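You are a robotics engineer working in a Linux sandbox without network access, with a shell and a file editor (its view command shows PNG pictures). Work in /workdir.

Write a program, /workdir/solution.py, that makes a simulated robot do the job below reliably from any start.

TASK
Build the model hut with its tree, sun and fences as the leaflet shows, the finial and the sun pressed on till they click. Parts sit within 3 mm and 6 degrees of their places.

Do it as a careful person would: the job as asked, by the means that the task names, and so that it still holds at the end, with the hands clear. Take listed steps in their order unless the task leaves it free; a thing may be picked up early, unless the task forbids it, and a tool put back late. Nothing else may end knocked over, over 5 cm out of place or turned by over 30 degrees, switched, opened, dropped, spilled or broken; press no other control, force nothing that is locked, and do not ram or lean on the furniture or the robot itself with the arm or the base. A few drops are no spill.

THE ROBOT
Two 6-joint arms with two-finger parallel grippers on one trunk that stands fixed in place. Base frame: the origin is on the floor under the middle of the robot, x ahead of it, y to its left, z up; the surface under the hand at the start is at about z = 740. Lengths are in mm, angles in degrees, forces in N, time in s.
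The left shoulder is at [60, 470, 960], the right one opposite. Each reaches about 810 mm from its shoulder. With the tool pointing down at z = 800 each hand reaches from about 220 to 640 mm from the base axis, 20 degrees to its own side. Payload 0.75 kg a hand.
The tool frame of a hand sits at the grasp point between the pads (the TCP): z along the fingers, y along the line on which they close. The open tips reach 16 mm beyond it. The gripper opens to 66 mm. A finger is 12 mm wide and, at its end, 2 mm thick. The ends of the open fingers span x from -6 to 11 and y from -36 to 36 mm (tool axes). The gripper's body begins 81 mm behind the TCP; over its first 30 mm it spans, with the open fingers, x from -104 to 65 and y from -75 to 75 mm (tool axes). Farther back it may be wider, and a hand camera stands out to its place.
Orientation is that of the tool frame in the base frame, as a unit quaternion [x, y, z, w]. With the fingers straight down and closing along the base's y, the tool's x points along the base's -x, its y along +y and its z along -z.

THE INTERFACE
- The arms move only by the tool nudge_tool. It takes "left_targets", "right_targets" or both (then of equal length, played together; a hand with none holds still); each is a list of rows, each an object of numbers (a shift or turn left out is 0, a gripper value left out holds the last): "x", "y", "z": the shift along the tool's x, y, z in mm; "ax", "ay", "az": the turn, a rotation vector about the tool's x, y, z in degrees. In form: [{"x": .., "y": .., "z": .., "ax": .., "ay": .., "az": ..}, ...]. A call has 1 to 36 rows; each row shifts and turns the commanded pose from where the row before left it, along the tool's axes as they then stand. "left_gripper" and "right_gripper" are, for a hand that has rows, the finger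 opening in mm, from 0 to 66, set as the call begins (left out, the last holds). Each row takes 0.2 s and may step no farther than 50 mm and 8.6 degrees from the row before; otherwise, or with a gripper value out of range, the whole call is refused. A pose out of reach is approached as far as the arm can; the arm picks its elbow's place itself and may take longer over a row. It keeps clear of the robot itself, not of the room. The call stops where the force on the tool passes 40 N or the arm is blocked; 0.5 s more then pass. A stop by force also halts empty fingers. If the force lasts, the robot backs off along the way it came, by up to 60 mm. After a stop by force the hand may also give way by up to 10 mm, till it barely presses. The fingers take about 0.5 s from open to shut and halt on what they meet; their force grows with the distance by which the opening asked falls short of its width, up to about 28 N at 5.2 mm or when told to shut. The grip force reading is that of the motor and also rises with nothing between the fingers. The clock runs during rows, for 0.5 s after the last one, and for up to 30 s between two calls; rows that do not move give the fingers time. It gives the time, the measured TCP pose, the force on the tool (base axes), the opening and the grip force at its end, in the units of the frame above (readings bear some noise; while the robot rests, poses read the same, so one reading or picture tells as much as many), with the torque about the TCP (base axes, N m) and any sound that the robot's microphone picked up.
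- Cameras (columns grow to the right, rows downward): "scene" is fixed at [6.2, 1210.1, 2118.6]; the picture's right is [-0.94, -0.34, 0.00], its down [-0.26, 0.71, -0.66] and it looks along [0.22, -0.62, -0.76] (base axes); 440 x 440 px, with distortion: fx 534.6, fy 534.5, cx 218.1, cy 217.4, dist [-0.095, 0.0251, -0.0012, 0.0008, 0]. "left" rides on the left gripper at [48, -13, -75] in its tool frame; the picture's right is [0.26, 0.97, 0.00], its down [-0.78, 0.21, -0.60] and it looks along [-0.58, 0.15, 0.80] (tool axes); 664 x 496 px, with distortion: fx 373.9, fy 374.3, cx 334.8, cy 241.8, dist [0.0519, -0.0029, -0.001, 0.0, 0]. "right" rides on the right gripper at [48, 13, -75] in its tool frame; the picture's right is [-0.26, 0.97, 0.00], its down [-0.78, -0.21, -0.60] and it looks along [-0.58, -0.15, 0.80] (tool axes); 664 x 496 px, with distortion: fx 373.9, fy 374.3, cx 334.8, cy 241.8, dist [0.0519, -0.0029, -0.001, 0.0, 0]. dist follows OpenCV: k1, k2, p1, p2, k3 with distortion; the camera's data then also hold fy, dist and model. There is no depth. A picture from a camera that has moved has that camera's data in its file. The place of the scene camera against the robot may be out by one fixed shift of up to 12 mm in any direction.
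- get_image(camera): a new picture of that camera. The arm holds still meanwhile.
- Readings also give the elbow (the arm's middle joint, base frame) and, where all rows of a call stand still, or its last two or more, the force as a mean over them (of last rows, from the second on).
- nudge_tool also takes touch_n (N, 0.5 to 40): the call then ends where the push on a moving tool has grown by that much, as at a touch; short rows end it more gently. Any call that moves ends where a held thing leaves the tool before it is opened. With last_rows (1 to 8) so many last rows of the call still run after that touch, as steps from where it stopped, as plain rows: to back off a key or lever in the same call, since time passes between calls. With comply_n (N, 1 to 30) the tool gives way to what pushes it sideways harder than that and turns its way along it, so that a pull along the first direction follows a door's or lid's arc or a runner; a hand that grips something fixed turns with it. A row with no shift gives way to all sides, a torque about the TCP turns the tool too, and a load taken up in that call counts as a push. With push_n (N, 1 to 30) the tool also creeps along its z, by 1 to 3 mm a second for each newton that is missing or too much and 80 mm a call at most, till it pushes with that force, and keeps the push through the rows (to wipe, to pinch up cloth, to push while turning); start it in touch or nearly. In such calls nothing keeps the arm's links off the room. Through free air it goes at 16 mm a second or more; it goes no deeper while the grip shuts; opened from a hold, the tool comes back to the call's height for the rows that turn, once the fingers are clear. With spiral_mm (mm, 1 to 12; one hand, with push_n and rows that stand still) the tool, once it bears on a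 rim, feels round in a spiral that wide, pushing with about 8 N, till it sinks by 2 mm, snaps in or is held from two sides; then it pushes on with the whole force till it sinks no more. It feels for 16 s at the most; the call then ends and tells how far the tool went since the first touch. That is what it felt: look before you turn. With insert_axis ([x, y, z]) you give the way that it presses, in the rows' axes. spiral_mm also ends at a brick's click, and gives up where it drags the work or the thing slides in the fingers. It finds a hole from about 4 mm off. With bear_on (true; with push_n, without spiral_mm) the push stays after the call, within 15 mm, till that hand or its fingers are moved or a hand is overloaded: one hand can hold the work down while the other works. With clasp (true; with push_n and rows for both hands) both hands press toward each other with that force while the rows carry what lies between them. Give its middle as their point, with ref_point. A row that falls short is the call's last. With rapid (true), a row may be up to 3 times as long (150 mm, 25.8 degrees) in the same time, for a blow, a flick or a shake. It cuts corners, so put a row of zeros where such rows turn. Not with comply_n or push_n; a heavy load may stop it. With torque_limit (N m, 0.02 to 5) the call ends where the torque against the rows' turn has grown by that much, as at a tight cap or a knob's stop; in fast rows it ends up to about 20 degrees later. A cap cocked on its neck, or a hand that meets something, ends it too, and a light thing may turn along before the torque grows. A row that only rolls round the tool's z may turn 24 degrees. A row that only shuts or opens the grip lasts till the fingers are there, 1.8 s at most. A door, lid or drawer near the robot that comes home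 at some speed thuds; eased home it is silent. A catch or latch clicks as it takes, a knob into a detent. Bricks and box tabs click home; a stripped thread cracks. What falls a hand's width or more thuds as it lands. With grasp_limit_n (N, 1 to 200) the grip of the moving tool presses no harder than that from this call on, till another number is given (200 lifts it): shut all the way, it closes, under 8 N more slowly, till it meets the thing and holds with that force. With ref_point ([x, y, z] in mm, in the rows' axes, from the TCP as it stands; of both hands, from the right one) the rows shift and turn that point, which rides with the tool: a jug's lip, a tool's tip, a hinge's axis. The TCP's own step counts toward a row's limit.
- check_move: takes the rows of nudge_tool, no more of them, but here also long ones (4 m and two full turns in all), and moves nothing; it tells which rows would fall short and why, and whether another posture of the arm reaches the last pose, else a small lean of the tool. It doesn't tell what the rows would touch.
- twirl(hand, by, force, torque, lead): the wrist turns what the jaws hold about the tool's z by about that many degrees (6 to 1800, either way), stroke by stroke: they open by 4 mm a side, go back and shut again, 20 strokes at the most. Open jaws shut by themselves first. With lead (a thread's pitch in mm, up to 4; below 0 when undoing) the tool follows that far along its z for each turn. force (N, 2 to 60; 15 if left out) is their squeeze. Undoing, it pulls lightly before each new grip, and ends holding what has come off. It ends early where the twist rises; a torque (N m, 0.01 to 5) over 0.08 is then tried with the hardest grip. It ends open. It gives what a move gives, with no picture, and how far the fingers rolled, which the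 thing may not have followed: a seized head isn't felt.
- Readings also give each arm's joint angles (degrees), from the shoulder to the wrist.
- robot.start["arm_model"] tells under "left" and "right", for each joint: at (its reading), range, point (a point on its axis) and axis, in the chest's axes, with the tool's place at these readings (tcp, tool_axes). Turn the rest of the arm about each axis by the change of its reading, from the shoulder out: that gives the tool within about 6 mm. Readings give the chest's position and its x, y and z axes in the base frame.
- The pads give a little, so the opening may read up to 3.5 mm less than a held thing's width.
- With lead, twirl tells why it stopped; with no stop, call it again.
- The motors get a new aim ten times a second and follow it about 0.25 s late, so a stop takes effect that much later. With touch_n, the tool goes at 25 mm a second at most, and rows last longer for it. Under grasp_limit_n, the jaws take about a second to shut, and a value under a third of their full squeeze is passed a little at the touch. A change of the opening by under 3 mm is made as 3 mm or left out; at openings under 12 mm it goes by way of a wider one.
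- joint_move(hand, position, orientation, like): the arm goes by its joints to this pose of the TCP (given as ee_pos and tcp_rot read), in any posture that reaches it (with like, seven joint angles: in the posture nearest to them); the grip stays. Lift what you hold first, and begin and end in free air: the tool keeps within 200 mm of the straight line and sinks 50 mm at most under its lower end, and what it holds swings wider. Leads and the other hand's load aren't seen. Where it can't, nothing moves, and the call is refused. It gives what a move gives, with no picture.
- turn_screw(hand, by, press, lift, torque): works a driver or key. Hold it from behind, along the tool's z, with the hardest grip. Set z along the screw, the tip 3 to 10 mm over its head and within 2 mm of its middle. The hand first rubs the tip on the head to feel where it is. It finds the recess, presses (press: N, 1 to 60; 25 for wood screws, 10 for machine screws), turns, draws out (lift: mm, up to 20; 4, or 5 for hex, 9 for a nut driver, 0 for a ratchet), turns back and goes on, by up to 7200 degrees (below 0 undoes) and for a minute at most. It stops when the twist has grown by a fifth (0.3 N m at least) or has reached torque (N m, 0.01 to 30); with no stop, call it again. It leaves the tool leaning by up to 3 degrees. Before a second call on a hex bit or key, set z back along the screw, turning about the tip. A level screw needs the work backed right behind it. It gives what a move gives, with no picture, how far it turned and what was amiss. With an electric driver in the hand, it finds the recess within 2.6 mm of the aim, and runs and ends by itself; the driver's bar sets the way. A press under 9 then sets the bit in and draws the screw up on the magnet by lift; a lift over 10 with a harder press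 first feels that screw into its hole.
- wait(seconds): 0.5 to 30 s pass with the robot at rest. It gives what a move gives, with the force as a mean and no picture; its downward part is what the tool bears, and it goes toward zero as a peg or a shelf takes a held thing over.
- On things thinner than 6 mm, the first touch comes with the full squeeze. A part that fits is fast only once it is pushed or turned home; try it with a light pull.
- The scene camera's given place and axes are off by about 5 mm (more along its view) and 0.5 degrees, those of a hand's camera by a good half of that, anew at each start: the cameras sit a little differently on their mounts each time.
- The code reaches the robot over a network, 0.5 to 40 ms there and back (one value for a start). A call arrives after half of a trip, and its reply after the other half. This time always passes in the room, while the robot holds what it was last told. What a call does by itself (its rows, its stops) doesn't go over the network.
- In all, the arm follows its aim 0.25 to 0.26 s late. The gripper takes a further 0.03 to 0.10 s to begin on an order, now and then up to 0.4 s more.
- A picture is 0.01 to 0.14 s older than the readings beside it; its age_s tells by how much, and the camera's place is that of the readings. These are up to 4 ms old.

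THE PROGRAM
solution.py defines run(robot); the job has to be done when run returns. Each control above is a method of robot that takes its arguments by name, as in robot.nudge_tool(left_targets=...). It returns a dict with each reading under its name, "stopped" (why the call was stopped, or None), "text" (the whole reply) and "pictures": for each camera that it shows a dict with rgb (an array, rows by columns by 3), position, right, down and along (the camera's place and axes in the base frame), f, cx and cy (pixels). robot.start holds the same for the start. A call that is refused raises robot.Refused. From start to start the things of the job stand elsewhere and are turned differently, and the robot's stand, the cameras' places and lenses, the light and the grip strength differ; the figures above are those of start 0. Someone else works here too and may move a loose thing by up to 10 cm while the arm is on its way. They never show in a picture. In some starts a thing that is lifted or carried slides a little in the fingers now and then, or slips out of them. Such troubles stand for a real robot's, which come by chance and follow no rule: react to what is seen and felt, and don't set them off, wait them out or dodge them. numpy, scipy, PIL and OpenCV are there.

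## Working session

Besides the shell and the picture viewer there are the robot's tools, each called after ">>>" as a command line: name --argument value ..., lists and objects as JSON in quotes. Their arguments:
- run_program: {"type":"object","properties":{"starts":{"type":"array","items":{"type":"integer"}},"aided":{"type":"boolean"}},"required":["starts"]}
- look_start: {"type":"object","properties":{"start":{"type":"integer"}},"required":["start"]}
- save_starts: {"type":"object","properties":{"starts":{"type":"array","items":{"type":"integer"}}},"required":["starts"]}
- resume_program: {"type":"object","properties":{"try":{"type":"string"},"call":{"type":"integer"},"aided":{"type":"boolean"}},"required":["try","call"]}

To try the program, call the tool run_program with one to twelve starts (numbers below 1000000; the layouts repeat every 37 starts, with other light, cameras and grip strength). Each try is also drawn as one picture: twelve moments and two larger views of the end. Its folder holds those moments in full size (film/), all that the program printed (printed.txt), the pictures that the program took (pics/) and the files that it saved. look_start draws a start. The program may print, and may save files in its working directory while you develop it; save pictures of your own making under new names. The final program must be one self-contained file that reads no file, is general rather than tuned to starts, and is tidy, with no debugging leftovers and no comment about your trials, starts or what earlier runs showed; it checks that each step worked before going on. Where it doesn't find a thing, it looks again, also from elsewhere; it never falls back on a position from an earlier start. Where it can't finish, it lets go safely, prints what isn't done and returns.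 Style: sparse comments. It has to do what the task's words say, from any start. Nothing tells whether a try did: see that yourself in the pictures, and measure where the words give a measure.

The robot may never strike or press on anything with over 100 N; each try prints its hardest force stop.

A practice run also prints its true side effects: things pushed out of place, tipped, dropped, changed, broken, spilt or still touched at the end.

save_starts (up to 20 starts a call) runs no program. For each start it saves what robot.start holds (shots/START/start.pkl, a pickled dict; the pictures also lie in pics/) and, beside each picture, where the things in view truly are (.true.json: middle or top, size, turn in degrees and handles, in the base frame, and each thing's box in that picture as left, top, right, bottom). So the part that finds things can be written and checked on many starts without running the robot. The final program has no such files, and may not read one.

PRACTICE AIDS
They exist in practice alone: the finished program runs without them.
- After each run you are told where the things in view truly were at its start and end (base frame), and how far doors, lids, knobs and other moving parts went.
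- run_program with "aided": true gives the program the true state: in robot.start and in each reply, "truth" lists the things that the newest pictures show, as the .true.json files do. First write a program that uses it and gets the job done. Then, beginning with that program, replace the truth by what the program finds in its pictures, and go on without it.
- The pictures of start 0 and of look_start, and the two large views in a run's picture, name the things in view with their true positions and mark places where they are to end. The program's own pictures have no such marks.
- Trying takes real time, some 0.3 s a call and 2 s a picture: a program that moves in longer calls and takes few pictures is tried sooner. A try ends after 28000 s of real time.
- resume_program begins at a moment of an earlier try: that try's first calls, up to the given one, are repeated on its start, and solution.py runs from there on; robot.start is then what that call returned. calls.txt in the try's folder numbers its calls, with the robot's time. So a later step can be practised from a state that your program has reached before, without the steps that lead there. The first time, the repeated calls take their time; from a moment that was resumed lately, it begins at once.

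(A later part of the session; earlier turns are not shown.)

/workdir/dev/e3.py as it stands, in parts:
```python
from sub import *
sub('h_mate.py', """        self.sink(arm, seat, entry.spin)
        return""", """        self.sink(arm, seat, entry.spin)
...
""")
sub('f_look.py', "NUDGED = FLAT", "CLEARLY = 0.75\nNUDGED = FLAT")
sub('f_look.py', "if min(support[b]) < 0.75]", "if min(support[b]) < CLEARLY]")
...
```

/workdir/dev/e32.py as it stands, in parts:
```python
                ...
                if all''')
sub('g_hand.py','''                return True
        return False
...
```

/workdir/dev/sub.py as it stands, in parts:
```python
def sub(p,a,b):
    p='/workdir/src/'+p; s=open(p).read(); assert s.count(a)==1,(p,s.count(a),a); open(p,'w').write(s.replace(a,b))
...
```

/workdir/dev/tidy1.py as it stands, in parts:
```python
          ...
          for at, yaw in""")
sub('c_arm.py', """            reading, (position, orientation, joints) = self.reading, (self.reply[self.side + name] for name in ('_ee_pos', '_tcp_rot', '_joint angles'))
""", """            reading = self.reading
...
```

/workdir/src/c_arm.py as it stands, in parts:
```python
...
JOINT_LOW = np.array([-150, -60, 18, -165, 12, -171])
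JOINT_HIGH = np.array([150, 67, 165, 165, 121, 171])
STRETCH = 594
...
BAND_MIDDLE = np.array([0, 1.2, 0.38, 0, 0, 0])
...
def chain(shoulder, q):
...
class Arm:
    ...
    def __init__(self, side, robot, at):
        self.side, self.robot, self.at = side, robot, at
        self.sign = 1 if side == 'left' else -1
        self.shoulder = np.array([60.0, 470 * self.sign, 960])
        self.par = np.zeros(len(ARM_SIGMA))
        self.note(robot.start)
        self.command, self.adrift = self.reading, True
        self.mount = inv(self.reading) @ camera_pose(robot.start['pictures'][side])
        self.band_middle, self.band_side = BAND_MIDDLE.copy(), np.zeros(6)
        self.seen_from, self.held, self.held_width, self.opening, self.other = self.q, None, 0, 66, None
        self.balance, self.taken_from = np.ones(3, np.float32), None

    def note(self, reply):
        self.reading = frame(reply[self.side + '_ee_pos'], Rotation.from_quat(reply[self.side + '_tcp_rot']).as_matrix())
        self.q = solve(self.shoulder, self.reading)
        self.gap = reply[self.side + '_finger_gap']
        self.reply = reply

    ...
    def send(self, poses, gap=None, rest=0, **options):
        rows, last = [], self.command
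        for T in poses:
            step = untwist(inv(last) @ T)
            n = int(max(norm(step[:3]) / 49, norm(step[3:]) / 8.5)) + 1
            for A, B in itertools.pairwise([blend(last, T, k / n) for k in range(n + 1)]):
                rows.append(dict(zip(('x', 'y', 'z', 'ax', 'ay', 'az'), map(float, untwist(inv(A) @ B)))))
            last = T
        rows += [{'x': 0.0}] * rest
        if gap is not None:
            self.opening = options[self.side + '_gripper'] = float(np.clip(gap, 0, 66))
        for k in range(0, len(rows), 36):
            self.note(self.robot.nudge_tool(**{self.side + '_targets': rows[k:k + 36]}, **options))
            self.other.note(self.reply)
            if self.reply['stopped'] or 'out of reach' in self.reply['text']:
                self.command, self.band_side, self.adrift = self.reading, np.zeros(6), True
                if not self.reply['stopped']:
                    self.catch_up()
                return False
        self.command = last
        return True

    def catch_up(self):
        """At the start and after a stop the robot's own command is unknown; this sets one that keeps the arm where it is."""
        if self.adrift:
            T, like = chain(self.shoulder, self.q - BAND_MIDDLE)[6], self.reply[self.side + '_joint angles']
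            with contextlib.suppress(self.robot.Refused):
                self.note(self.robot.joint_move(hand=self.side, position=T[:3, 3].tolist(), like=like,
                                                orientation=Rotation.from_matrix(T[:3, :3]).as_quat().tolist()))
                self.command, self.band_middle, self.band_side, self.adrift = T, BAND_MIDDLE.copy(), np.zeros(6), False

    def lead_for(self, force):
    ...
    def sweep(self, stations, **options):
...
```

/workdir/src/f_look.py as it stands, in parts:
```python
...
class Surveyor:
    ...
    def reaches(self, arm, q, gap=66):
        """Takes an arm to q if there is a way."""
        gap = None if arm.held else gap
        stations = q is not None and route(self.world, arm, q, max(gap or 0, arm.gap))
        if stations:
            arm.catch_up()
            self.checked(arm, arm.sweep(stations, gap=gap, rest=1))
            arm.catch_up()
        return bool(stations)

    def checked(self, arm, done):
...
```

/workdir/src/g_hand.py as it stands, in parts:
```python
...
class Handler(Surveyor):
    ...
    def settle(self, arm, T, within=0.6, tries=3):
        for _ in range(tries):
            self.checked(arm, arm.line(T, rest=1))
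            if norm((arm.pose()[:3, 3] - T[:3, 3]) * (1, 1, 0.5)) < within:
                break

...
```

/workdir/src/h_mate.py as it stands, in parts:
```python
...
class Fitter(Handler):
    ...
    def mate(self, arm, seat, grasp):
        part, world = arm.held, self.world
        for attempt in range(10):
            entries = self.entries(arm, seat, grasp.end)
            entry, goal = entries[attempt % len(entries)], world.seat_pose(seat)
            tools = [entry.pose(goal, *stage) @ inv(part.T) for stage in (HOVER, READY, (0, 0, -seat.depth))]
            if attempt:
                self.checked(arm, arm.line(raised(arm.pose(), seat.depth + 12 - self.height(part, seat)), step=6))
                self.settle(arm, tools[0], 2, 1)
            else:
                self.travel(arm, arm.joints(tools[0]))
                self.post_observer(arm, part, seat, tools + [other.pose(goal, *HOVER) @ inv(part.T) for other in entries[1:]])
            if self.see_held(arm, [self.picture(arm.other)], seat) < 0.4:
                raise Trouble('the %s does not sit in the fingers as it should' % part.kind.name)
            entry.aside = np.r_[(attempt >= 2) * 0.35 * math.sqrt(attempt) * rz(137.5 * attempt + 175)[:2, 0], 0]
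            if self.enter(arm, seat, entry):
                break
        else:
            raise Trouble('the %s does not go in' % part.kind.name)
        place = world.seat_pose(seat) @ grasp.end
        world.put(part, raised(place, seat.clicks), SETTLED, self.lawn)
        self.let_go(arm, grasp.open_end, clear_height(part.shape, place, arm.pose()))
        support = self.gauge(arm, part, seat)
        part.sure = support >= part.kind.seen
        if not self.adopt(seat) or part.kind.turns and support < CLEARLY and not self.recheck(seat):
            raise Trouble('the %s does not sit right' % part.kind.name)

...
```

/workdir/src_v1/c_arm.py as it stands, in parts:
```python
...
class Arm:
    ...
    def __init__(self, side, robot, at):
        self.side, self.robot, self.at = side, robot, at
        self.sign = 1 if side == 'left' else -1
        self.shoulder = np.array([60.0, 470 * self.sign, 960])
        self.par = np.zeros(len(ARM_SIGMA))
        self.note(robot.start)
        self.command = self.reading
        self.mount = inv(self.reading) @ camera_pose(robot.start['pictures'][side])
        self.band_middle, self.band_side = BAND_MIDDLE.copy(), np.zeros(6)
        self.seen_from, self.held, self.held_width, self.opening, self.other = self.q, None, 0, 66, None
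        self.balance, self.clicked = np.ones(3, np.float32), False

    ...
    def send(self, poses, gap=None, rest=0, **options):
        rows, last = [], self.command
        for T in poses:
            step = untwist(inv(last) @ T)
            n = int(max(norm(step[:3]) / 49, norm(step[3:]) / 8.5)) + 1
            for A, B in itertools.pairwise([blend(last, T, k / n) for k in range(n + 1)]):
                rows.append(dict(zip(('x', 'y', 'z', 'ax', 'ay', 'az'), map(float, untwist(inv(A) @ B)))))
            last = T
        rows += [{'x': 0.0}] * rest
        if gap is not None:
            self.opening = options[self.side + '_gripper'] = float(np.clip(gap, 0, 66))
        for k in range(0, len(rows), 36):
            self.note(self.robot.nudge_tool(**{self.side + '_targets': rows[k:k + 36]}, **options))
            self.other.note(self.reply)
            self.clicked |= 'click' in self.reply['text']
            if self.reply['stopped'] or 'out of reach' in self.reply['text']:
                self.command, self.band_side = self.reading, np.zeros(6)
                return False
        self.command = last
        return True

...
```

```bash
cd /workdir; cp -r src src_bak_041; cd dev; cat > /tmp/e1.py <<'EOF'
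from sub import *
sub('c_arm.py', "JOINT_HIGH = np.array([150, 67, 165, 165, 121, 171])", "JOINT_HIGH = np.array([150, 67, 150, 165, 121, 171])")
sub('c_arm.py', "self.command, self.adrift = self.reading, True", "self.command = self.reading")
sub('c_arm.py', "self.command, self.band_side, self.adrift = self.reading, np.zeros(6), True", "self.command, self.band_side = self.reading, np.zeros(6)")
sub('c_arm.py', '''        """At the start and after a stop the robot's own command is unknown; this sets one that keeps the arm where it is."""
        if self.adrift:
            T, like = chain(self.shoulder, self.q - BAND_MIDDLE)[6], self.reply[self.side + '_joint angles']
            with contextlib.suppress(self.robot.Refused):
                self.note(self.robot.joint_move(hand=self.side, position=T[:3, 3].tolist(), like=like,
                                                orientation=Rotation.from_matrix(T[:3, :3]).as_quat().tolist()))
                self.command, self.band_middle, self.band_side, self.adrift = T, BAND_MIDDLE.copy(), np.zeros(6), False
''', '''        """Rows are relative, so the robot's own command can drift from ours; this sets one that keeps the arm where it is."""
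        T, like = chain(self.shoulder, self.q - BAND_MIDDLE)[6], self.reply[self.side + '_joint angles']
        with contextlib.suppress(self.robot.Refused):
            self.note(self.robot.joint_move(hand=self.side, position=T[:3, 3].tolist(), like=like,
                                            orientation=Rotation.from_matrix(T[:3, :3]).as_quat().tolist()))
            self.command, self.band_middle, self.band_side = T, BAND_MIDDLE.copy(), np.zeros(6)
''')
sub('f_look.py', '''            self.checked(arm, arm.sweep(stations, gap=gap, rest=1))
            arm.catch_up()
''', '''            self.checked(arm, arm.sweep(stations, gap=gap, rest=1))
''')
sub('h_mate.py' if False else 'g_hand.py', "XXXX", "XXXX") if False else None
sub('h_mate.py', '''step=6))
                self.settle(arm, tools[0], 2, 1)''', '''step=6))
                arm.catch_up()
                self.settle(arm, tools[0], 2, 1)''')
EOF
PYTHONPATH=. python /tmp/e1.py; cd ..; grep -n "catch_up\|adrift" src/*.py; dev/b.sh t_all.py; cat dev/sv5.py; cat src/e_plan.py
```

```text
src/c_arm.py:198:                    self.catch_up()
src/c_arm.py:203:    def catch_up(self):
src/f_look.py:39:            arm.catch_up()
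src/h_mate.py:129:                arm.catch_up()
built
from sv import *
B=np.array([0.3,2.25,0.78,0.26,0.38,0.3])
for run in sys.argv[1:]:
  S=servo(run)
  for side in 'lr':
    sh=np.array([60,470*(1 if side=='l' else -1),960.]); out=[]
    A=[s for s in S if s['arm'][0]==side and s['lead'] is None and s['rest'] and s['done']]
    for k in range(0,len(A)-20,45):
        rows=[];b=[]
        for s in A[k:k+45]:
            L=chain(sh,s['q']); J=adjoint(frame(-np.array([400,sh[1]*0.4,900])))@joint_twists(L); Ji=np.linalg.inv(J)
            W=1/np.array([.3,.6,.4,.5,.3,.5])
            rows.append(W[:,None]*Ji); b.append(W*(s['q']-s['aim']-BAND_MIDDLE+s['side']*B/2))
        x=np.linalg.lstsq(np.vstack(rows),np.hstack(b),rcond=None)[0]
        out.append('%d:%s'%(A[k]['call'],x[:3].round().astype(int).tolist()))
    print(run[4:],side,*out)
# ---------------------------------------------------------------- planning

PAD = np.array([2.5, 0, 7.0])
LIFT = np.array([0, -1, 0, 0, 1.0, 0])
LIFTS = [(0, 0), (0, 6), (6, 0), (6, 6), (0, 13), (13, 0), (13, 13), (22, 22), (32, 32)]
WAYS_OUT = [UP] + [rz(bearing) @ ry(-steep)[:, 0] for steep in (50, 10) for bearing in range(0, 360, 45)]
ROBOT_STAND = Shape('black').block(np.vstack([level(rect(500, 1400, -50), z) for z in (0, 840)]))


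def apart(balls, others):
    return (norm(balls[:, None, :3] - others[:, :3]) - balls[:, 3:] - others[:, 3]).min(initial=np.inf)


class Obstacles:
    """All that one arm has to keep clear of."""

    def __init__(self, world, arm, ignore=(), moved_to=None, floor=TABLE, alone=False):
        self.floor = floor
        things = [(b.shape, (moved_to or {}).get(b, b.pose())) for b in world.known() if b not in ignore]
        things.append((ROBOT_STAND, EYE))
        if world.leaflet:
            things.append(world.leaflet)
        self.things = [(shape, inv(T)) for shape, T in things]
        self.spheres = np.array([(*carry(T, shape.middle), shape.radius) for shape, T in things])
        self.other = np.zeros((0, 4)) if alone else arm.other.balls()[::3] + (0, 0, 0, 25)

    def gaps(self, balls, within=25):
        """The gap between the balls and each thing, the other hand and the floor."""
        low, high = (balls[:, :3] - balls[:, 3:]).min(0), (balls[:, :3] + balls[:, 3:]).max(0)

        def near(spheres):
            return norm(spheres[:, :3] - np.clip(spheres[:, :3], low, high)) - spheres[:, 3] < within

        gaps = [shape.distance(moved(back, balls), within) if close else within
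                for (shape, back), close in zip(self.things, near(self.spheres))]
        return np.minimum(within, gaps + [apart(balls, self.other[near(self.other)]), low[2] - self.floor])

    def gap(self, balls, within=25):
        return self.gaps(balls, within).min()


def strain(arm, T):
    """How awkward a tool pose is for the arm; infinite where it is out of reach."""
    q = arm.joints(T, exact=False)
    if q is None:
        return np.inf
    room = np.minimum(q - JOINT_LOW, JOINT_HIGH - q)
    return (np.square(np.maximum(0, 1 - room / (20, 15, 30, 40, 22, 25))) @ (3, 3, 3, 2, 3, 3)
            + (q[3] / 120) ** 2 + (q[5] / 300) ** 2)


def route(world, arm, goal, gap):
    """Joint stations that take the arm and its load to the goal, higher and higher until the way is free; None if it never is."""
    obstacles, rng = Obstacles(world, arm, [arm.held], floor=TABLE + 45), np.random.default_rng(0)

    def balls(q):
        return arm.laden_balls(q, gap)

    def room(q):
        return obstacles.gaps(balls(q), 50)[:-1].min()

    def way_out(q, wanted):
        path = [q]
        while len(path) < 12 and room(path[-1]) < wanted:
            steps = [(arm.joints(frame(10 * way) @ arm.pose(path[-1])), way[2]) for way in WAYS_OUT]
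            q = max(((room(q) + 2 * rise, q) for q, rise in steps if q is not None), key=lambda s: s[0], default=(0, None))[1]
            if q is None or room(q) < room(path[-1]) - 0.3:
                break
            path.append(q)
        return path

    def link(start, end, clearance, detours):
        ends = [(balls(q)[:, :3], obstacles.gaps(balls(q), max(8, room(q)))) for q in (start, end)]

        def free(q):
            B = balls(q)
            need = np.min([least - 1.5 + 0.2 * norm(B[:, :3] - P).min() for P, least in ends], 0)
            return (obstacles.gaps(B) >= np.minimum(clearance, need)).all()

        for k, (first, last) in enumerate(LIFTS + list(rng.choice((0, 4, 8, 14), (detours, 2)))):
            detour = [(start + end) / 2 + 16 * LIFT + rng.normal(0, (12, 10, 20, 25, 15, 25))] * (k >= len(LIFTS))
            stations = [start + first * LIFT] * bool(first) + detour + [end + last * LIFT] * bool(last)
            stations = [np.clip(q, JOINT_LOW, JOINT_HIGH) for q in stations] + [end]
            if all(free(q) for a, b in itertools.pairwise([start] + stations)
                   for q in np.linspace(a, b, int(norm(balls(a) - balls(b)).max() / 14) + 3)[1:]):
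                return stations
        return None

    if apart(balls(goal), obstacles.other) < 0:
        return None
    for clearance, wanted, detours in ((22, -50, 0), (22, 22, 0), (22, 40, 40), (14, 14, 0), (14, 30, 40), (9, 20, 20)):
        out, back = way_out(arm.q, wanted), way_out(goal, wanted)[::-1]
        between = link(out[-1], back[0], clearance, detours)
        if between:
            return out[1:] + between + back[1:]
    return None


def viewpoint(world, arm, target, distance, wish, ignore=(), reserved=()):
    """Joints that aim the camera at a point; wish gives the cost of each direction to look from."""
    gaze = unit(np.array([-0.52, 0.14 * arm.sign, 0.84]))
    shapes = [(b.shape, b.pose()) for b in world.known() if b not in ignore and b is not arm.held] + arm.other.shapes()
    shapes = [(shape, inv(T)) for shape, T in shapes if norm(carry(T, shape.middle) - target) < shape.radius + distance]
    around = target + 10 * np.array([(0, 0, 0), (1, 0, 0), (-1, 0, 0), (0, 1, 0), (0, -1, 0)])
    options = []
    for steep, count in ((90, 1), (72, 6), (55, 12), (40, 12), (25, 18), (12, 18)):
        for bearing in np.arange(count) * 360 / count:
            way = rz(bearing) @ ry(-steep)[:, 0]
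            cost, eye = wish(way), target + distance * way
            if cost > 20:
                continue
            cost += 4 * np.any([shape.hides(carry(back, eye), carry(back, around)) for shape, back in shapes] or [[0]], 0).mean()
            for roll in range(0, 360, 30):
                R = rot(way * roll) @ swing(gaze, -way)
                if R[2, 2] < -0.15:
                    T = frame(eye - R @ arm.mount[:3, 3], R)
                    options.append((cost + 0.5 * strain(arm, T) + norm(rotvec(arm.reading[:3, :3].T @ R)) / 300, T))
    obstacles = Obstacles(world, arm, [arm.held])
    obstacles.other = np.vstack([obstacles.other, *reserved])
    for cost, T in sorted(options, key=lambda o: o[0])[:200]:
        q = arm.joints(T) if cost < 50 else None
        if q is not None and obstacles.gap(arm.balls(q, 66)) > 22 and T[2, 3] > TABLE + 85:
            return q
    return None


def backwards(T):
    """The way up that keeps the open fingers beside what lies between them."""
    return unit(UP - T[2, 1] * T[:3, 1])


class Grasp:
    """A tool pose in a part's frame, with the spins of the part that suit taking and placing it."""

    def __init__(self, tool, width, cost):
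        self.tool, self.width, self.cost = tool, width, cost
        self.arm = self.goal = self.start = self.end = self.open_start = self.open_end = None


def grasps(kind, lying=False):
    """A part that lies flat leaves room for the fingertips alone."""
    for height, direction, width, *aside in kind.holds:
        for lean, short in itertools.product(range(-170, 181, 10), (0, 5, 9) if lying else (0,)):
            tool = frame((sum(aside), 0, height), rz(direction) @ ry(-lean) @ DOWN) @ frame(-PAD - (0, 0, short))
            yield Grasp(tool, width, (height - kind.holds[0][0]) / 30 + ((lean - 5) / (35 if lean > 0 else 22)) ** 2 * (abs(lean) < 70)
                        + 6 * (abs(lean) >= 70) + short / 2)


def clear_height(shape, pose, T):
    """How far the tool at T must go back to have its tips above the shape."""
    return max(15, carry(pose, shape.points)[:, 2].max() - carry(T, (2.5, 0, FINGER_TIP))[2] + 14)


def hand_room(obstacles, arm, T, width, rise):
    """The best opening at T and on the way up from it, and what its lack of room costs."""
    ways = [arm.joints(frame(backwards(T) * h) @ T) for h in (0, 0.3 * rise, 0.65 * rise, rise)]
    best = (np.inf, None)
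    if all(q is not None for q in ways):
        for spare in (16, 10, 6):
            opening, room = min(66, width + spare), 7
            for q in ways:
                room = obstacles.gap(arm.balls(q, opening) - (0, 0, -1.5, 0), room)
                if room < 1.2:
                    break
            else:
                best = min(best, (3 / room + 3 / spare, opening))
                if room > 3:
                    break
    return best


def plan_move(world, part, start, goal, depth=0):
    """The grasp that best takes a part from one pose to another, or None."""
    kind, options = part.kind, []
    for arm in world.arms:
        for grasp in grasps(kind, abs(start[2, 2]) < 0.6):
            ends = []
            for pose, rise in ((start, 45), (goal, depth + 20)):
                tools = [(pose @ spin @ grasp.tool, spin) for spin in kind.spins]
                costs = [(max(strain(arm, T), strain(arm, raised(T, rise))) + 6 * T[2, 1] ** 2, spin)
                         for T, spin in tools if T[2, 2] < -0.42 and abs(T[2, 1]) < 0.75]
                ends.append(sorted((c for c in costs if c[0] < np.inf), key=lambda c: c[0]))
                if not ends[-1]:
                    break
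            else:
                options.append((grasp.cost + ends[0][0][0] + ends[1][0][0], arm, grasp, ends))
    rooms = {arm: [Obstacles(world, arm, moved_to={part: T}, alone=True) for T in (start, goal)] for arm in world.arms}
    best = None
    for bound, arm, grasp, ends in sorted(options, key=lambda o: o[0]):
        if best and bound + 1.4 > best.cost:
            break
        chosen = []
        for obstacles, pose, spins in zip(rooms[arm], (start, goal), ends):
            choice = (np.inf,)
            for cost, spin in spins:
                if cost + 0.7 < choice[0]:
                    T = pose @ spin @ grasp.tool
                    tight, opening = hand_room(obstacles, arm, T, grasp.width, clear_height(part.shape, pose, T))
                    choice = min(choice, (cost + tight, spin, opening), key=lambda c: c[0])
            if choice[0] == np.inf:
                break
            chosen.append(choice)
        else:
            grasp.cost += chosen[0][0] + chosen[1][0]
            grasp.goal = goal
            grasp.arm, (_, grasp.start, grasp.open_start), (_, grasp.end, grasp.open_end) = arm, *chosen
            if best is None or grasp.cost < best.cost:
                best = grasp
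    return best
```

>>> run_program --starts '[77,86,87,88,89,90,91,92]'

```text
start 77: the program ran to its end; ended at 1921 s after 1121 calls; force stops 1, the hardest at 40 N; side effects: none; picture: runs/043_start77/film.png
truly, at the start (base frame, mm): model lawn middle [461.0, 76.0, 753.0], turned -1.0 degrees; grooved corner post middle [342.0, 470.0, 789.0], turned -91.0 degrees; grooved corner post middle [341.0, 414.0, 789.0], turned -91.0 degrees; grooved corner post middle [340.0, 358.0, 789.0], turned -91.0 degrees; grooved corner post middle [339.0, 302.0, 789.0], turned -91.0 degrees; door wall middle [480.0, 438.0, 783.0], turned -91.0 degrees; window wall middle [477.0, 328.0, 783.0], turned -91.0 degrees; plain wall middle [555.0, 437.0, 783.0], turned -91.0 degrees; plain wall middle [552.0, 327.0, 783.0], turned -91.0 degrees; picket fence middle [408.0, 440.0, 770.0], turned -91.0 degrees; picket fence middle [405.0, 330.0, 770.0], turned -91.0 degrees; large roof tier middle [545.0, -192.0, 772.0], turned -87.0 degrees; medium roof tier middle [391.0, -191.0, 776.0], turned -87.0 degrees; small roof tier middle [377.0, -382.0, 773.0], turned 122.0 degrees; tree trunk middle [470.0, -342.0, 801.0], turned -87.0 degrees; large tree crown middle [528.0, -327.0, 769.0], turned -87.0 degrees
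truly, at the end (base frame, mm): model lawn middle [409.0, 48.0, 753.0], turned 1.0 degrees; grooved corner post middle [428.0, 109.0, 795.0], turned -179.0 degrees; grooved corner post middle [344.0, 107.0, 795.0], turned -89.0 degrees; plain wall middle [385.0, 108.0, 801.0], turned -179.0 degrees; picket fence middle [332.0, -33.0, 778.0], turned 1.0 degrees; picket fence middle [445.0, -31.0, 778.0], turned 1.0 degrees; large roof tier middle [385.0, 64.0, 850.0], turned -59.0 degrees; medium roof tier middle [386.0, 65.0, 875.0], turned -18.0 degrees; small roof tier middle [386.0, 65.0, 897.0], turned -74.0 degrees; tree trunk middle [516.0, 90.0, 809.0], turned -111.0 degrees; large tree crown middle [516.0, 90.0, 839.0], turned -60.0 degrees; small tree crown middle [516.0, 90.0, 863.0], turned 41.0 degrees; sun pole middle [280.0, 118.0, 829.0], turned -150.0 degrees; roof finial middle [386.0, 65.0, 912.0], turned 1.0 degrees; wooden sun middle [280.0, 118.0, 909.0], turned -61.0 degrees; hut wall board middle [448.0, 384.0, 749.0], turned -91.0 degrees
Looking again: no room for the hand.
The model is built.

start 86: the program ran to its end; ended at 1548 s after 895 calls; force stops 0; side effects: none; picture: runs/043_start86/film.png
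truly, at the start (base frame, mm): model lawn middle [469.0, 1.0, 753.0], turned -78.0 degrees; grooved corner post middle [331.0, 449.0, 789.0], turned -86.0 degrees; grooved corner post middle [335.0, 393.0, 789.0], turned -86.0 degrees; grooved corner post middle [338.0, 337.0, 789.0], turned -86.0 degrees; grooved corner post middle [342.0, 281.0, 789.0], turned -86.0 degrees; door wall middle [471.0, 428.0, 783.0], turned -86.0 degrees; window wall middle [478.0, 319.0, 783.0], turned -86.0 degrees; plain wall middle [546.0, 433.0, 783.0], turned -86.0 degrees; plain wall middle [553.0, 323.0, 783.0], turned -86.0 degrees; picket fence middle [399.0, 424.0, 770.0], turned -86.0 degrees; picket fence middle [406.0, 314.0, 770.0], turned -86.0 degrees; large roof tier middle [540.0, -288.0, 772.0], turned -96.0 degrees; medium roof tier middle [388.0, -263.0, 776.0], turned -96.0 degrees; small roof tier middle [335.0, -420.0, 775.0], turned 66.0 degrees; tree trunk middle [443.0, -424.0, 801.0], turned -96.0 degrees; large tree crown middle [502.0, -418.0, 769.0], turned -96.0 degrees
truly, at the end (base frame, mm): model lawn middle [361.0, 1.0, 753.0], turned -81.0 degrees; grooved corner post middle [340.0, -22.0, 795.0], turned 9.0 degrees; grooved corner post middle [328.0, 61.0, 795.0], turned -81.0 degrees; grooved corner post middle [424.0, -9.0, 795.0], turned 99.0 degrees; grooved corner post middle [411.0, 74.0, 795.0], turned -171.0 degrees; door wall middle [334.0, 19.0, 801.0], turned -81.0 degrees; window wall middle [382.0, -16.0, 801.0], turned -171.0 degrees; plain wall middle [370.0, 67.0, 801.0], turned 9.0 degrees; picket fence middle [271.0, 66.0, 778.0], turned -81.0 degrees; picket fence middle [287.0, -44.0, 778.0], turned -81.0 degrees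; large roof tier middle [375.0, 25.0, 850.0], turned -50.0 degrees; medium roof tier middle [375.0, 25.0, 875.0], turned -81.0 degrees; small roof tier middle [376.0, 25.0, 897.0], turned -15.0 degrees; sun pole middle [413.0, 139.0, 829.0], turned -130.0 degrees; roof finial middle [376.0, 25.0, 912.0], turned 8.0 degrees; wooden sun middle [413.0, 139.0, 909.0], turned -55.0 degrees
The model is built.

start 87: the program ran to its end; ended at 1649 s after 950 calls; force stops 0; side effects: none; picture: runs/043_start87/film.png
truly, at the start (base frame, mm): model lawn middle [460.0, 46.0, 753.0], turned -160.0 degrees; grooved corner post middle [349.0, 455.0, 789.0], turned -95.0 degrees; grooved corner post middle [344.0, 400.0, 789.0], turned -95.0 degrees; grooved corner post middle [340.0, 344.0, 789.0], turned -95.0 degrees; grooved corner post middle [335.0, 288.0, 789.0], turned -95.0 degrees; door wall middle [484.0, 415.0, 783.0], turned -95.0 degrees; window wall middle [475.0, 306.0, 783.0], turned -95.0 degrees; plain wall middle [559.0, 409.0, 783.0], turned -95.0 degrees; plain wall middle [550.0, 300.0, 783.0], turned -95.0 degrees; picket fence middle [412.0, 421.0, 770.0], turned -95.0 degrees; picket fence middle [403.0, 312.0, 770.0], turned -95.0 degrees; large roof tier middle [533.0, -277.0, 772.0], turned -95.0 degrees; medium roof tier middle [380.0, -255.0, 776.0], turned -95.0 degrees; small roof tier middle [350.0, -381.0, 775.0], turned -95.0 degrees; tree trunk middle [437.0, -415.0, 801.0], turned -95.0 degrees; large tree crown middle [496.0, -408.0, 769.0], turned -95.0 degrees
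truly, at the end (base frame, mm): model lawn middle [413.0, 85.0, 753.0], turned -171.0 degrees; grooved corner post middle [389.0, 105.0, 795.0], turned -81.0 degrees; grooved corner post middle [472.0, 119.0, 795.0], turned -171.0 degrees; grooved corner post middle [486.0, 36.0, 795.0], turned 99.0 degrees; door wall middle [431.0, 112.0, 801.0], turned 9.0 degrees; window wall middle [396.0, 64.0, 801.0], turned 99.0 degrees; plain wall middle [479.0, 77.0, 801.0], turned -81.0 degrees; picket fence middle [477.0, 176.0, 778.0], turned -171.0 degrees; picket fence middle [366.0, 158.0, 778.0], turned -171.0 degrees; large roof tier middle [436.0, 70.0, 850.0], turned -112.0 degrees; medium roof tier middle [436.0, 70.0, 875.0], turned 174.0 degrees; small roof tier middle [436.0, 71.0, 897.0], turned -171.0 degrees; tree trunk middle [313.0, 28.0, 809.0], turned -66.0 degrees; large tree crown middle [313.0, 28.0, 839.0], turned -35.0 degrees; small tree crown middle [313.0, 28.0, 863.0], turned 45.0 degrees; sun pole middle [551.0, 34.0, 829.0], turned -110.0 degrees
Looking again: the finial is not where it was.
The model is built.

start 88: the program ran to its end; ended at 1749 s after 990 calls; force stops 0; side effects: none; picture: runs/043_start88/film.png
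truly, at the start (base frame, mm): model lawn middle [441.0, -11.0, 753.0], turned -3.0 degrees; grooved corner post middle [340.0, 400.0, 789.0], turned -81.0 degrees; grooved corner post middle [349.0, 345.0, 789.0], turned -81.0 degrees; grooved corner post middle [358.0, 289.0, 789.0], turned -81.0 degrees; grooved corner post middle [367.0, 234.0, 789.0], turned -81.0 degrees; door wall middle [481.0, 393.0, 783.0], turned -81.0 degrees; window wall middle [498.0, 284.0, 783.0], turned -81.0 degrees; plain wall middle [555.0, 404.0, 783.0], turned -81.0 degrees; plain wall middle [572.0, 296.0, 783.0], turned -81.0 degrees; picket fence middle [410.0, 382.0, 770.0], turned -81.0 degrees; picket fence middle [427.0, 273.0, 770.0], turned -81.0 degrees; large roof tier middle [537.0, -253.0, 772.0], turned -89.0 degrees; medium roof tier middle [383.0, -248.0, 776.0], turned -89.0 degrees; small roof tier middle [368.0, -377.0, 775.0], turned -89.0 degrees; tree trunk middle [458.0, -401.0, 801.0], turned -89.0 degrees; large tree crown middle [516.0, -388.0, 769.0], turned -89.0 degrees
truly, at the end (base frame, mm): model lawn middle [427.0, -5.0, 753.0], turned -14.0 degrees; grooved corner post middle [441.0, -34.0, 795.0], turned 76.0 degrees; grooved corner post middle [359.0, -13.0, 795.0], turned -14.0 degrees; door wall middle [399.0, -24.0, 801.0], turned -14.0 degrees; picket fence middle [332.0, -64.0, 778.0], turned -14.0 degrees; picket fence middle [441.0, -91.0, 778.0], turned 166.0 degrees; large roof tier middle [409.0, 16.0, 850.0], turned -60.0 degrees; medium roof tier middle [409.0, 16.0, 875.0], turned -17.0 degrees; small roof tier middle [410.0, 17.0, 897.0], turned -149.0 degrees; tree trunk middle [541.0, 8.0, 809.0], turned -149.0 degrees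; large tree crown middle [542.0, 8.0, 839.0], turned -102.0 degrees; small tree crown middle [541.0, 8.0, 863.0], turned 24.0 degrees; sun pole middle [320.0, 96.0, 829.0], turned -119.0 degrees; roof finial middle [410.0, 17.0, 912.0], turned 0.0 degrees; wooden sun middle [320.0, 96.0, 909.0], turned 11.0 degrees; hut wall board middle [461.0, 334.0, 749.0], turned -81.0 degrees
Looking again: the lawn is not where it was.
Looking again: the lawn did not follow the hand.
Looking again: the large crown is not where it was.
The model is built.

start 89: the program ran to its end; ended at 1974 s after 1078 calls; force stops 0; side effects: none; picture: runs/043_start89/film.png
truly, at the start (base frame, mm): model lawn middle [528.0, 95.0, 753.0], turned 92.0 degrees; grooved corner post middle [332.0, 504.0, 789.0], turned -89.0 degrees; grooved corner post middle [333.0, 448.0, 789.0], turned -89.0 degrees; grooved corner post middle [334.0, 392.0, 789.0], turned -89.0 degrees; grooved corner post middle [335.0, 336.0, 789.0], turned -89.0 degrees; door wall middle [471.0, 478.0, 783.0], turned -89.0 degrees; window wall middle [473.0, 368.0, 783.0], turned -89.0 degrees; plain wall middle [546.0, 479.0, 783.0], turned -89.0 degrees; plain wall middle [548.0, 369.0, 783.0], turned -89.0 degrees; picket fence middle [399.0, 476.0, 770.0], turned -89.0 degrees; picket fence middle [401.0, 366.0, 770.0], turned -89.0 degrees; large roof tier middle [551.0, -169.0, 772.0], turned -92.0 degrees; medium roof tier middle [397.0, -155.0, 776.0], turned -92.0 degrees; small roof tier middle [374.0, -283.0, 775.0], turned -92.0 degrees; tree trunk middle [463.0, -312.0, 801.0], turned -92.0 degrees; large tree crown middle [522.0, -302.0, 769.0], turned -92.0 degrees
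truly, at the end (base frame, mm): model lawn middle [440.0, 98.0, 753.0], turned 78.0 degrees; grooved corner post middle [368.0, 48.0, 795.0], turned -12.0 degrees; plain wall middle [376.0, 89.0, 801.0], turned 78.0 degrees; picket fence middle [502.0, 5.0, 778.0], turned 78.0 degrees; picket fence middle [525.0, 114.0, 778.0], turned -102.0 degrees; large roof tier middle [419.0, 80.0, 850.0], turned -87.0 degrees; medium roof tier middle [418.0, 80.0, 875.0], turned 33.0 degrees; small roof tier middle [418.0, 80.0, 897.0], turned 63.0 degrees; tree trunk middle [423.0, 212.0, 809.0], turned -37.0 degrees; sun pole middle [342.0, -12.0, 829.0], turned -146.0 degrees; roof finial middle [418.0, 80.0, 912.0], turned 48.0 degrees; wooden sun middle [342.0, -12.0, 909.0], turned 22.0 degrees; hut wall board middle [443.0, 422.0, 749.0], turned -89.0 degrees; hut roof board middle [475.0, -212.0, 749.0], turned -92.0 degrees
Looking again: the large crown is not where it was.
The model is built.

start 90: the program ran to its end; ended at 1660 s after 1054 calls; force stops 0; side effects: none; picture: runs/043_start90/film.png
truly, at the start (base frame, mm): model lawn middle [463.0, -2.0, 753.0], turned 162.0 degrees; grooved corner post middle [340.0, 428.0, 789.0], turned -87.0 degrees; grooved corner post middle [343.0, 372.0, 789.0], turned -87.0 degrees; grooved corner post middle [346.0, 316.0, 789.0], turned -87.0 degrees; grooved corner post middle [349.0, 260.0, 789.0], turned -87.0 degrees; door wall middle [479.0, 407.0, 783.0], turned -87.0 degrees; window wall middle [485.0, 297.0, 783.0], turned -87.0 degrees; plain wall middle [554.0, 411.0, 783.0], turned -87.0 degrees; plain wall middle [560.0, 301.0, 783.0], turned -87.0 degrees; picket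 fence middle [407.0, 402.0, 770.0], turned -87.0 degrees; picket fence middle [414.0, 293.0, 770.0], turned -87.0 degrees; large roof tier middle [534.0, -249.0, 772.0], turned -90.0 degrees; medium roof tier middle [380.0, -241.0, 776.0], turned -90.0 degrees; small roof tier middle [356.0, -400.0, 775.0], turned 168.0 degrees; tree trunk middle [452.0, -395.0, 801.0], turned -90.0 degrees; large tree crown middle [510.0, -383.0, 769.0], turned -90.0 degrees
truly, at the end (base frame, mm): model lawn middle [414.0, 88.0, 753.0], turned 176.0 degrees; grooved corner post middle [395.0, 114.0, 795.0], turned -94.0 degrees; grooved corner post middle [480.0, 107.0, 795.0], turned 176.0 degrees; grooved corner post middle [389.0, 30.0, 795.0], turned -4.0 degrees; grooved corner post middle [474.0, 23.0, 795.0], turned 85.0 degrees; door wall middle [439.0, 110.0, 801.0], turned -4.0 degrees; window wall middle [392.0, 72.0, 801.0], turned 85.0 degrees; plain wall middle [477.0, 65.0, 801.0], turned -94.0 degrees; picket fence middle [498.0, 162.0, 778.0], turned -4.0 degrees; picket fence middle [387.0, 170.0, 778.0], turned -4.0 degrees; large roof tier middle [435.0, 68.0, 851.0], turned -113.0 degrees; medium roof tier middle [435.0, 68.0, 876.0], turned -171.0 degrees; small roof tier middle [434.0, 69.0, 898.0], turned 104.0 degrees; tree trunk middle [303.0, 57.0, 809.0], turned -64.0 degrees; large tree crown middle [304.0, 57.0, 839.0], turned -34.0 degrees; small tree crown middle [303.0, 57.0, 863.0], turned 76.0 degrees
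The model is built.

start 91: the program ran to its end; ended at 1824 s after 1026 calls; force stops 0; side effects: none; picture: runs/043_start91/film.png
truly, at the start (base frame, mm): model lawn middle [478.0, 56.0, 753.0], turned -85.0 degrees; grooved corner post middle [334.0, 515.0, 789.0], turned -85.0 degrees; grooved corner post middle [339.0, 459.0, 789.0], turned -85.0 degrees; grooved corner post middle [344.0, 403.0, 789.0], turned -85.0 degrees; grooved corner post middle [350.0, 348.0, 789.0], turned -85.0 degrees; door wall middle [474.0, 499.0, 783.0], turned -85.0 degrees; window wall middle [484.0, 390.0, 783.0], turned -85.0 degrees; plain wall middle [549.0, 506.0, 783.0], turned -85.0 degrees; plain wall middle [559.0, 397.0, 783.0], turned -85.0 degrees; picket fence middle [402.0, 492.0, 770.0], turned -85.0 degrees; picket fence middle [413.0, 383.0, 770.0], turned -85.0 degrees; large roof tier middle [534.0, -199.0, 772.0], turned -90.0 degrees; medium roof tier middle [380.0, -191.0, 776.0], turned -90.0 degrees; small roof tier middle [362.0, -319.0, 775.0], turned -90.0 degrees; tree trunk middle [452.0, -345.0, 801.0], turned -90.0 degrees; large tree crown middle [512.0, -382.0, 763.0], turned -52.0 degrees
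truly, at the end (base frame, mm): model lawn middle [366.0, 55.0, 753.0], turned -83.0 degrees; grooved corner post middle [334.0, 116.0, 795.0], turned -83.0 degrees; grooved corner post middle [418.0, 126.0, 795.0], turned -173.0 degrees; plain wall middle [376.0, 121.0, 801.0], turned 7.0 degrees; picket fence middle [277.0, 122.0, 778.0], turned -82.0 degrees; picket fence middle [291.0, 11.0, 778.0], turned -83.0 degrees; large roof tier middle [381.0, 78.0, 851.0], turned -53.0 degrees; medium roof tier middle [381.0, 78.0, 876.0], turned -115.0 degrees; small roof tier middle [381.0, 79.0, 898.0], turned -157.0 degrees; tree trunk middle [420.0, -47.0, 809.0], turned -68.0 degrees; large tree crown middle [419.0, -47.0, 839.0], turned 99.0 degrees; small tree crown middle [419.0, -47.0, 863.0], turned -52.0 degrees; sun pole middle [421.0, 191.0, 829.0], turned -115.0 degrees; roof finial middle [381.0, 79.0, 912.0], turned 67.0 degrees; wooden sun middle [421.0, 191.0, 909.0], turned 153.0 degrees; hut wall board middle [448.0, 441.0, 749.0], turned -85.0 degrees
The model is built.

start 92: the program ran to its end; ended at 1162 s after 683 calls; force stops 0; side effects: none; picture: runs/043_start92/film.png
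truly, at the start (base frame, mm): model lawn middle [448.0, 74.0, 753.0], turned -167.0 degrees; grooved corner post middle [339.0, 477.0, 789.0], turned -83.0 degrees; grooved corner post middle [345.0, 422.0, 789.0], turned -83.0 degrees; grooved corner post middle [352.0, 366.0, 789.0], turned -83.0 degrees; grooved corner post middle [358.0, 311.0, 789.0], turned -83.0 degrees; door wall middle [479.0, 464.0, 783.0], turned -83.0 degrees; window wall middle [492.0, 355.0, 783.0], turned -83.0 degrees; plain wall middle [554.0, 473.0, 783.0], turned -83.0 degrees; plain wall middle [566.0, 364.0, 783.0], turned -83.0 degrees; picket fence middle [408.0, 456.0, 770.0], turned -83.0 degrees; picket fence middle [420.0, 347.0, 770.0], turned -83.0 degrees; large roof tier middle [530.0, -184.0, 772.0], turned -97.0 degrees; medium roof tier middle [378.0, -158.0, 776.0], turned -97.0 degrees; small roof tier middle [328.0, -326.0, 775.0], turned -94.0 degrees; tree trunk middle [432.0, -320.0, 801.0], turned -97.0 degrees; large tree crown middle [491.0, -314.0, 769.0], turned -97.0 degrees
truly, at the end (base frame, mm): model lawn middle [416.0, 146.0, 753.0], turned -168.0 degrees; grooved corner post middle [392.0, 165.0, 795.0], turned -77.0 degrees; grooved corner post middle [410.0, 82.0, 795.0], turned 12.0 degrees; grooved corner post middle [492.0, 100.0, 795.0], turned 102.0 degrees; window wall middle [401.0, 124.0, 801.0], turned 102.0 degrees; plain wall middle [451.0, 91.0, 801.0], turned -168.0 degrees; picket fence middle [408.0, 456.0, 770.0], turned -83.0 degrees; picket fence middle [419.0, 348.0, 771.0], turned -83.0 degrees; large roof tier middle [464.0, 127.0, 858.0], turned -32.0 degrees; medium roof tier middle [447.0, 332.0, 802.0], turned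 -47.0 degrees; small roof tier middle [327.0, -326.0, 775.0], turned -94.0 degrees; tree trunk middle [431.0, -320.0, 801.0], turned -97.0 degrees; large tree crown middle [490.0, -315.0, 769.0], turned -97.0 degrees; small tree crown middle [557.0, -413.0, 753.0], turned -80.0 degrees; sun pole middle [524.0, 414.0, 821.0], turned -83.0 degrees; roof finial middle [437.0, -272.0, 771.0], turned -97.0 degrees
Looking again: the medium roof does not sit right.
Looking again: no room for the hand.
Looking again: the lawn is not in sight.
Looking again: the lawn is not in sight.
Looking again: the lawn is not in sight.
Looking again: the lawn is not in sight.
Looking again: the medium roof slipped out of the fingers.
Not done: a medium roof is not in place; a small roof is not in place; a finial is not in place; a pole is not in place; a trunk is not in place; a large crown is not in place; a small crown is not in place; a sun is not in place; a fence is not in place; a fence is not in place.
```

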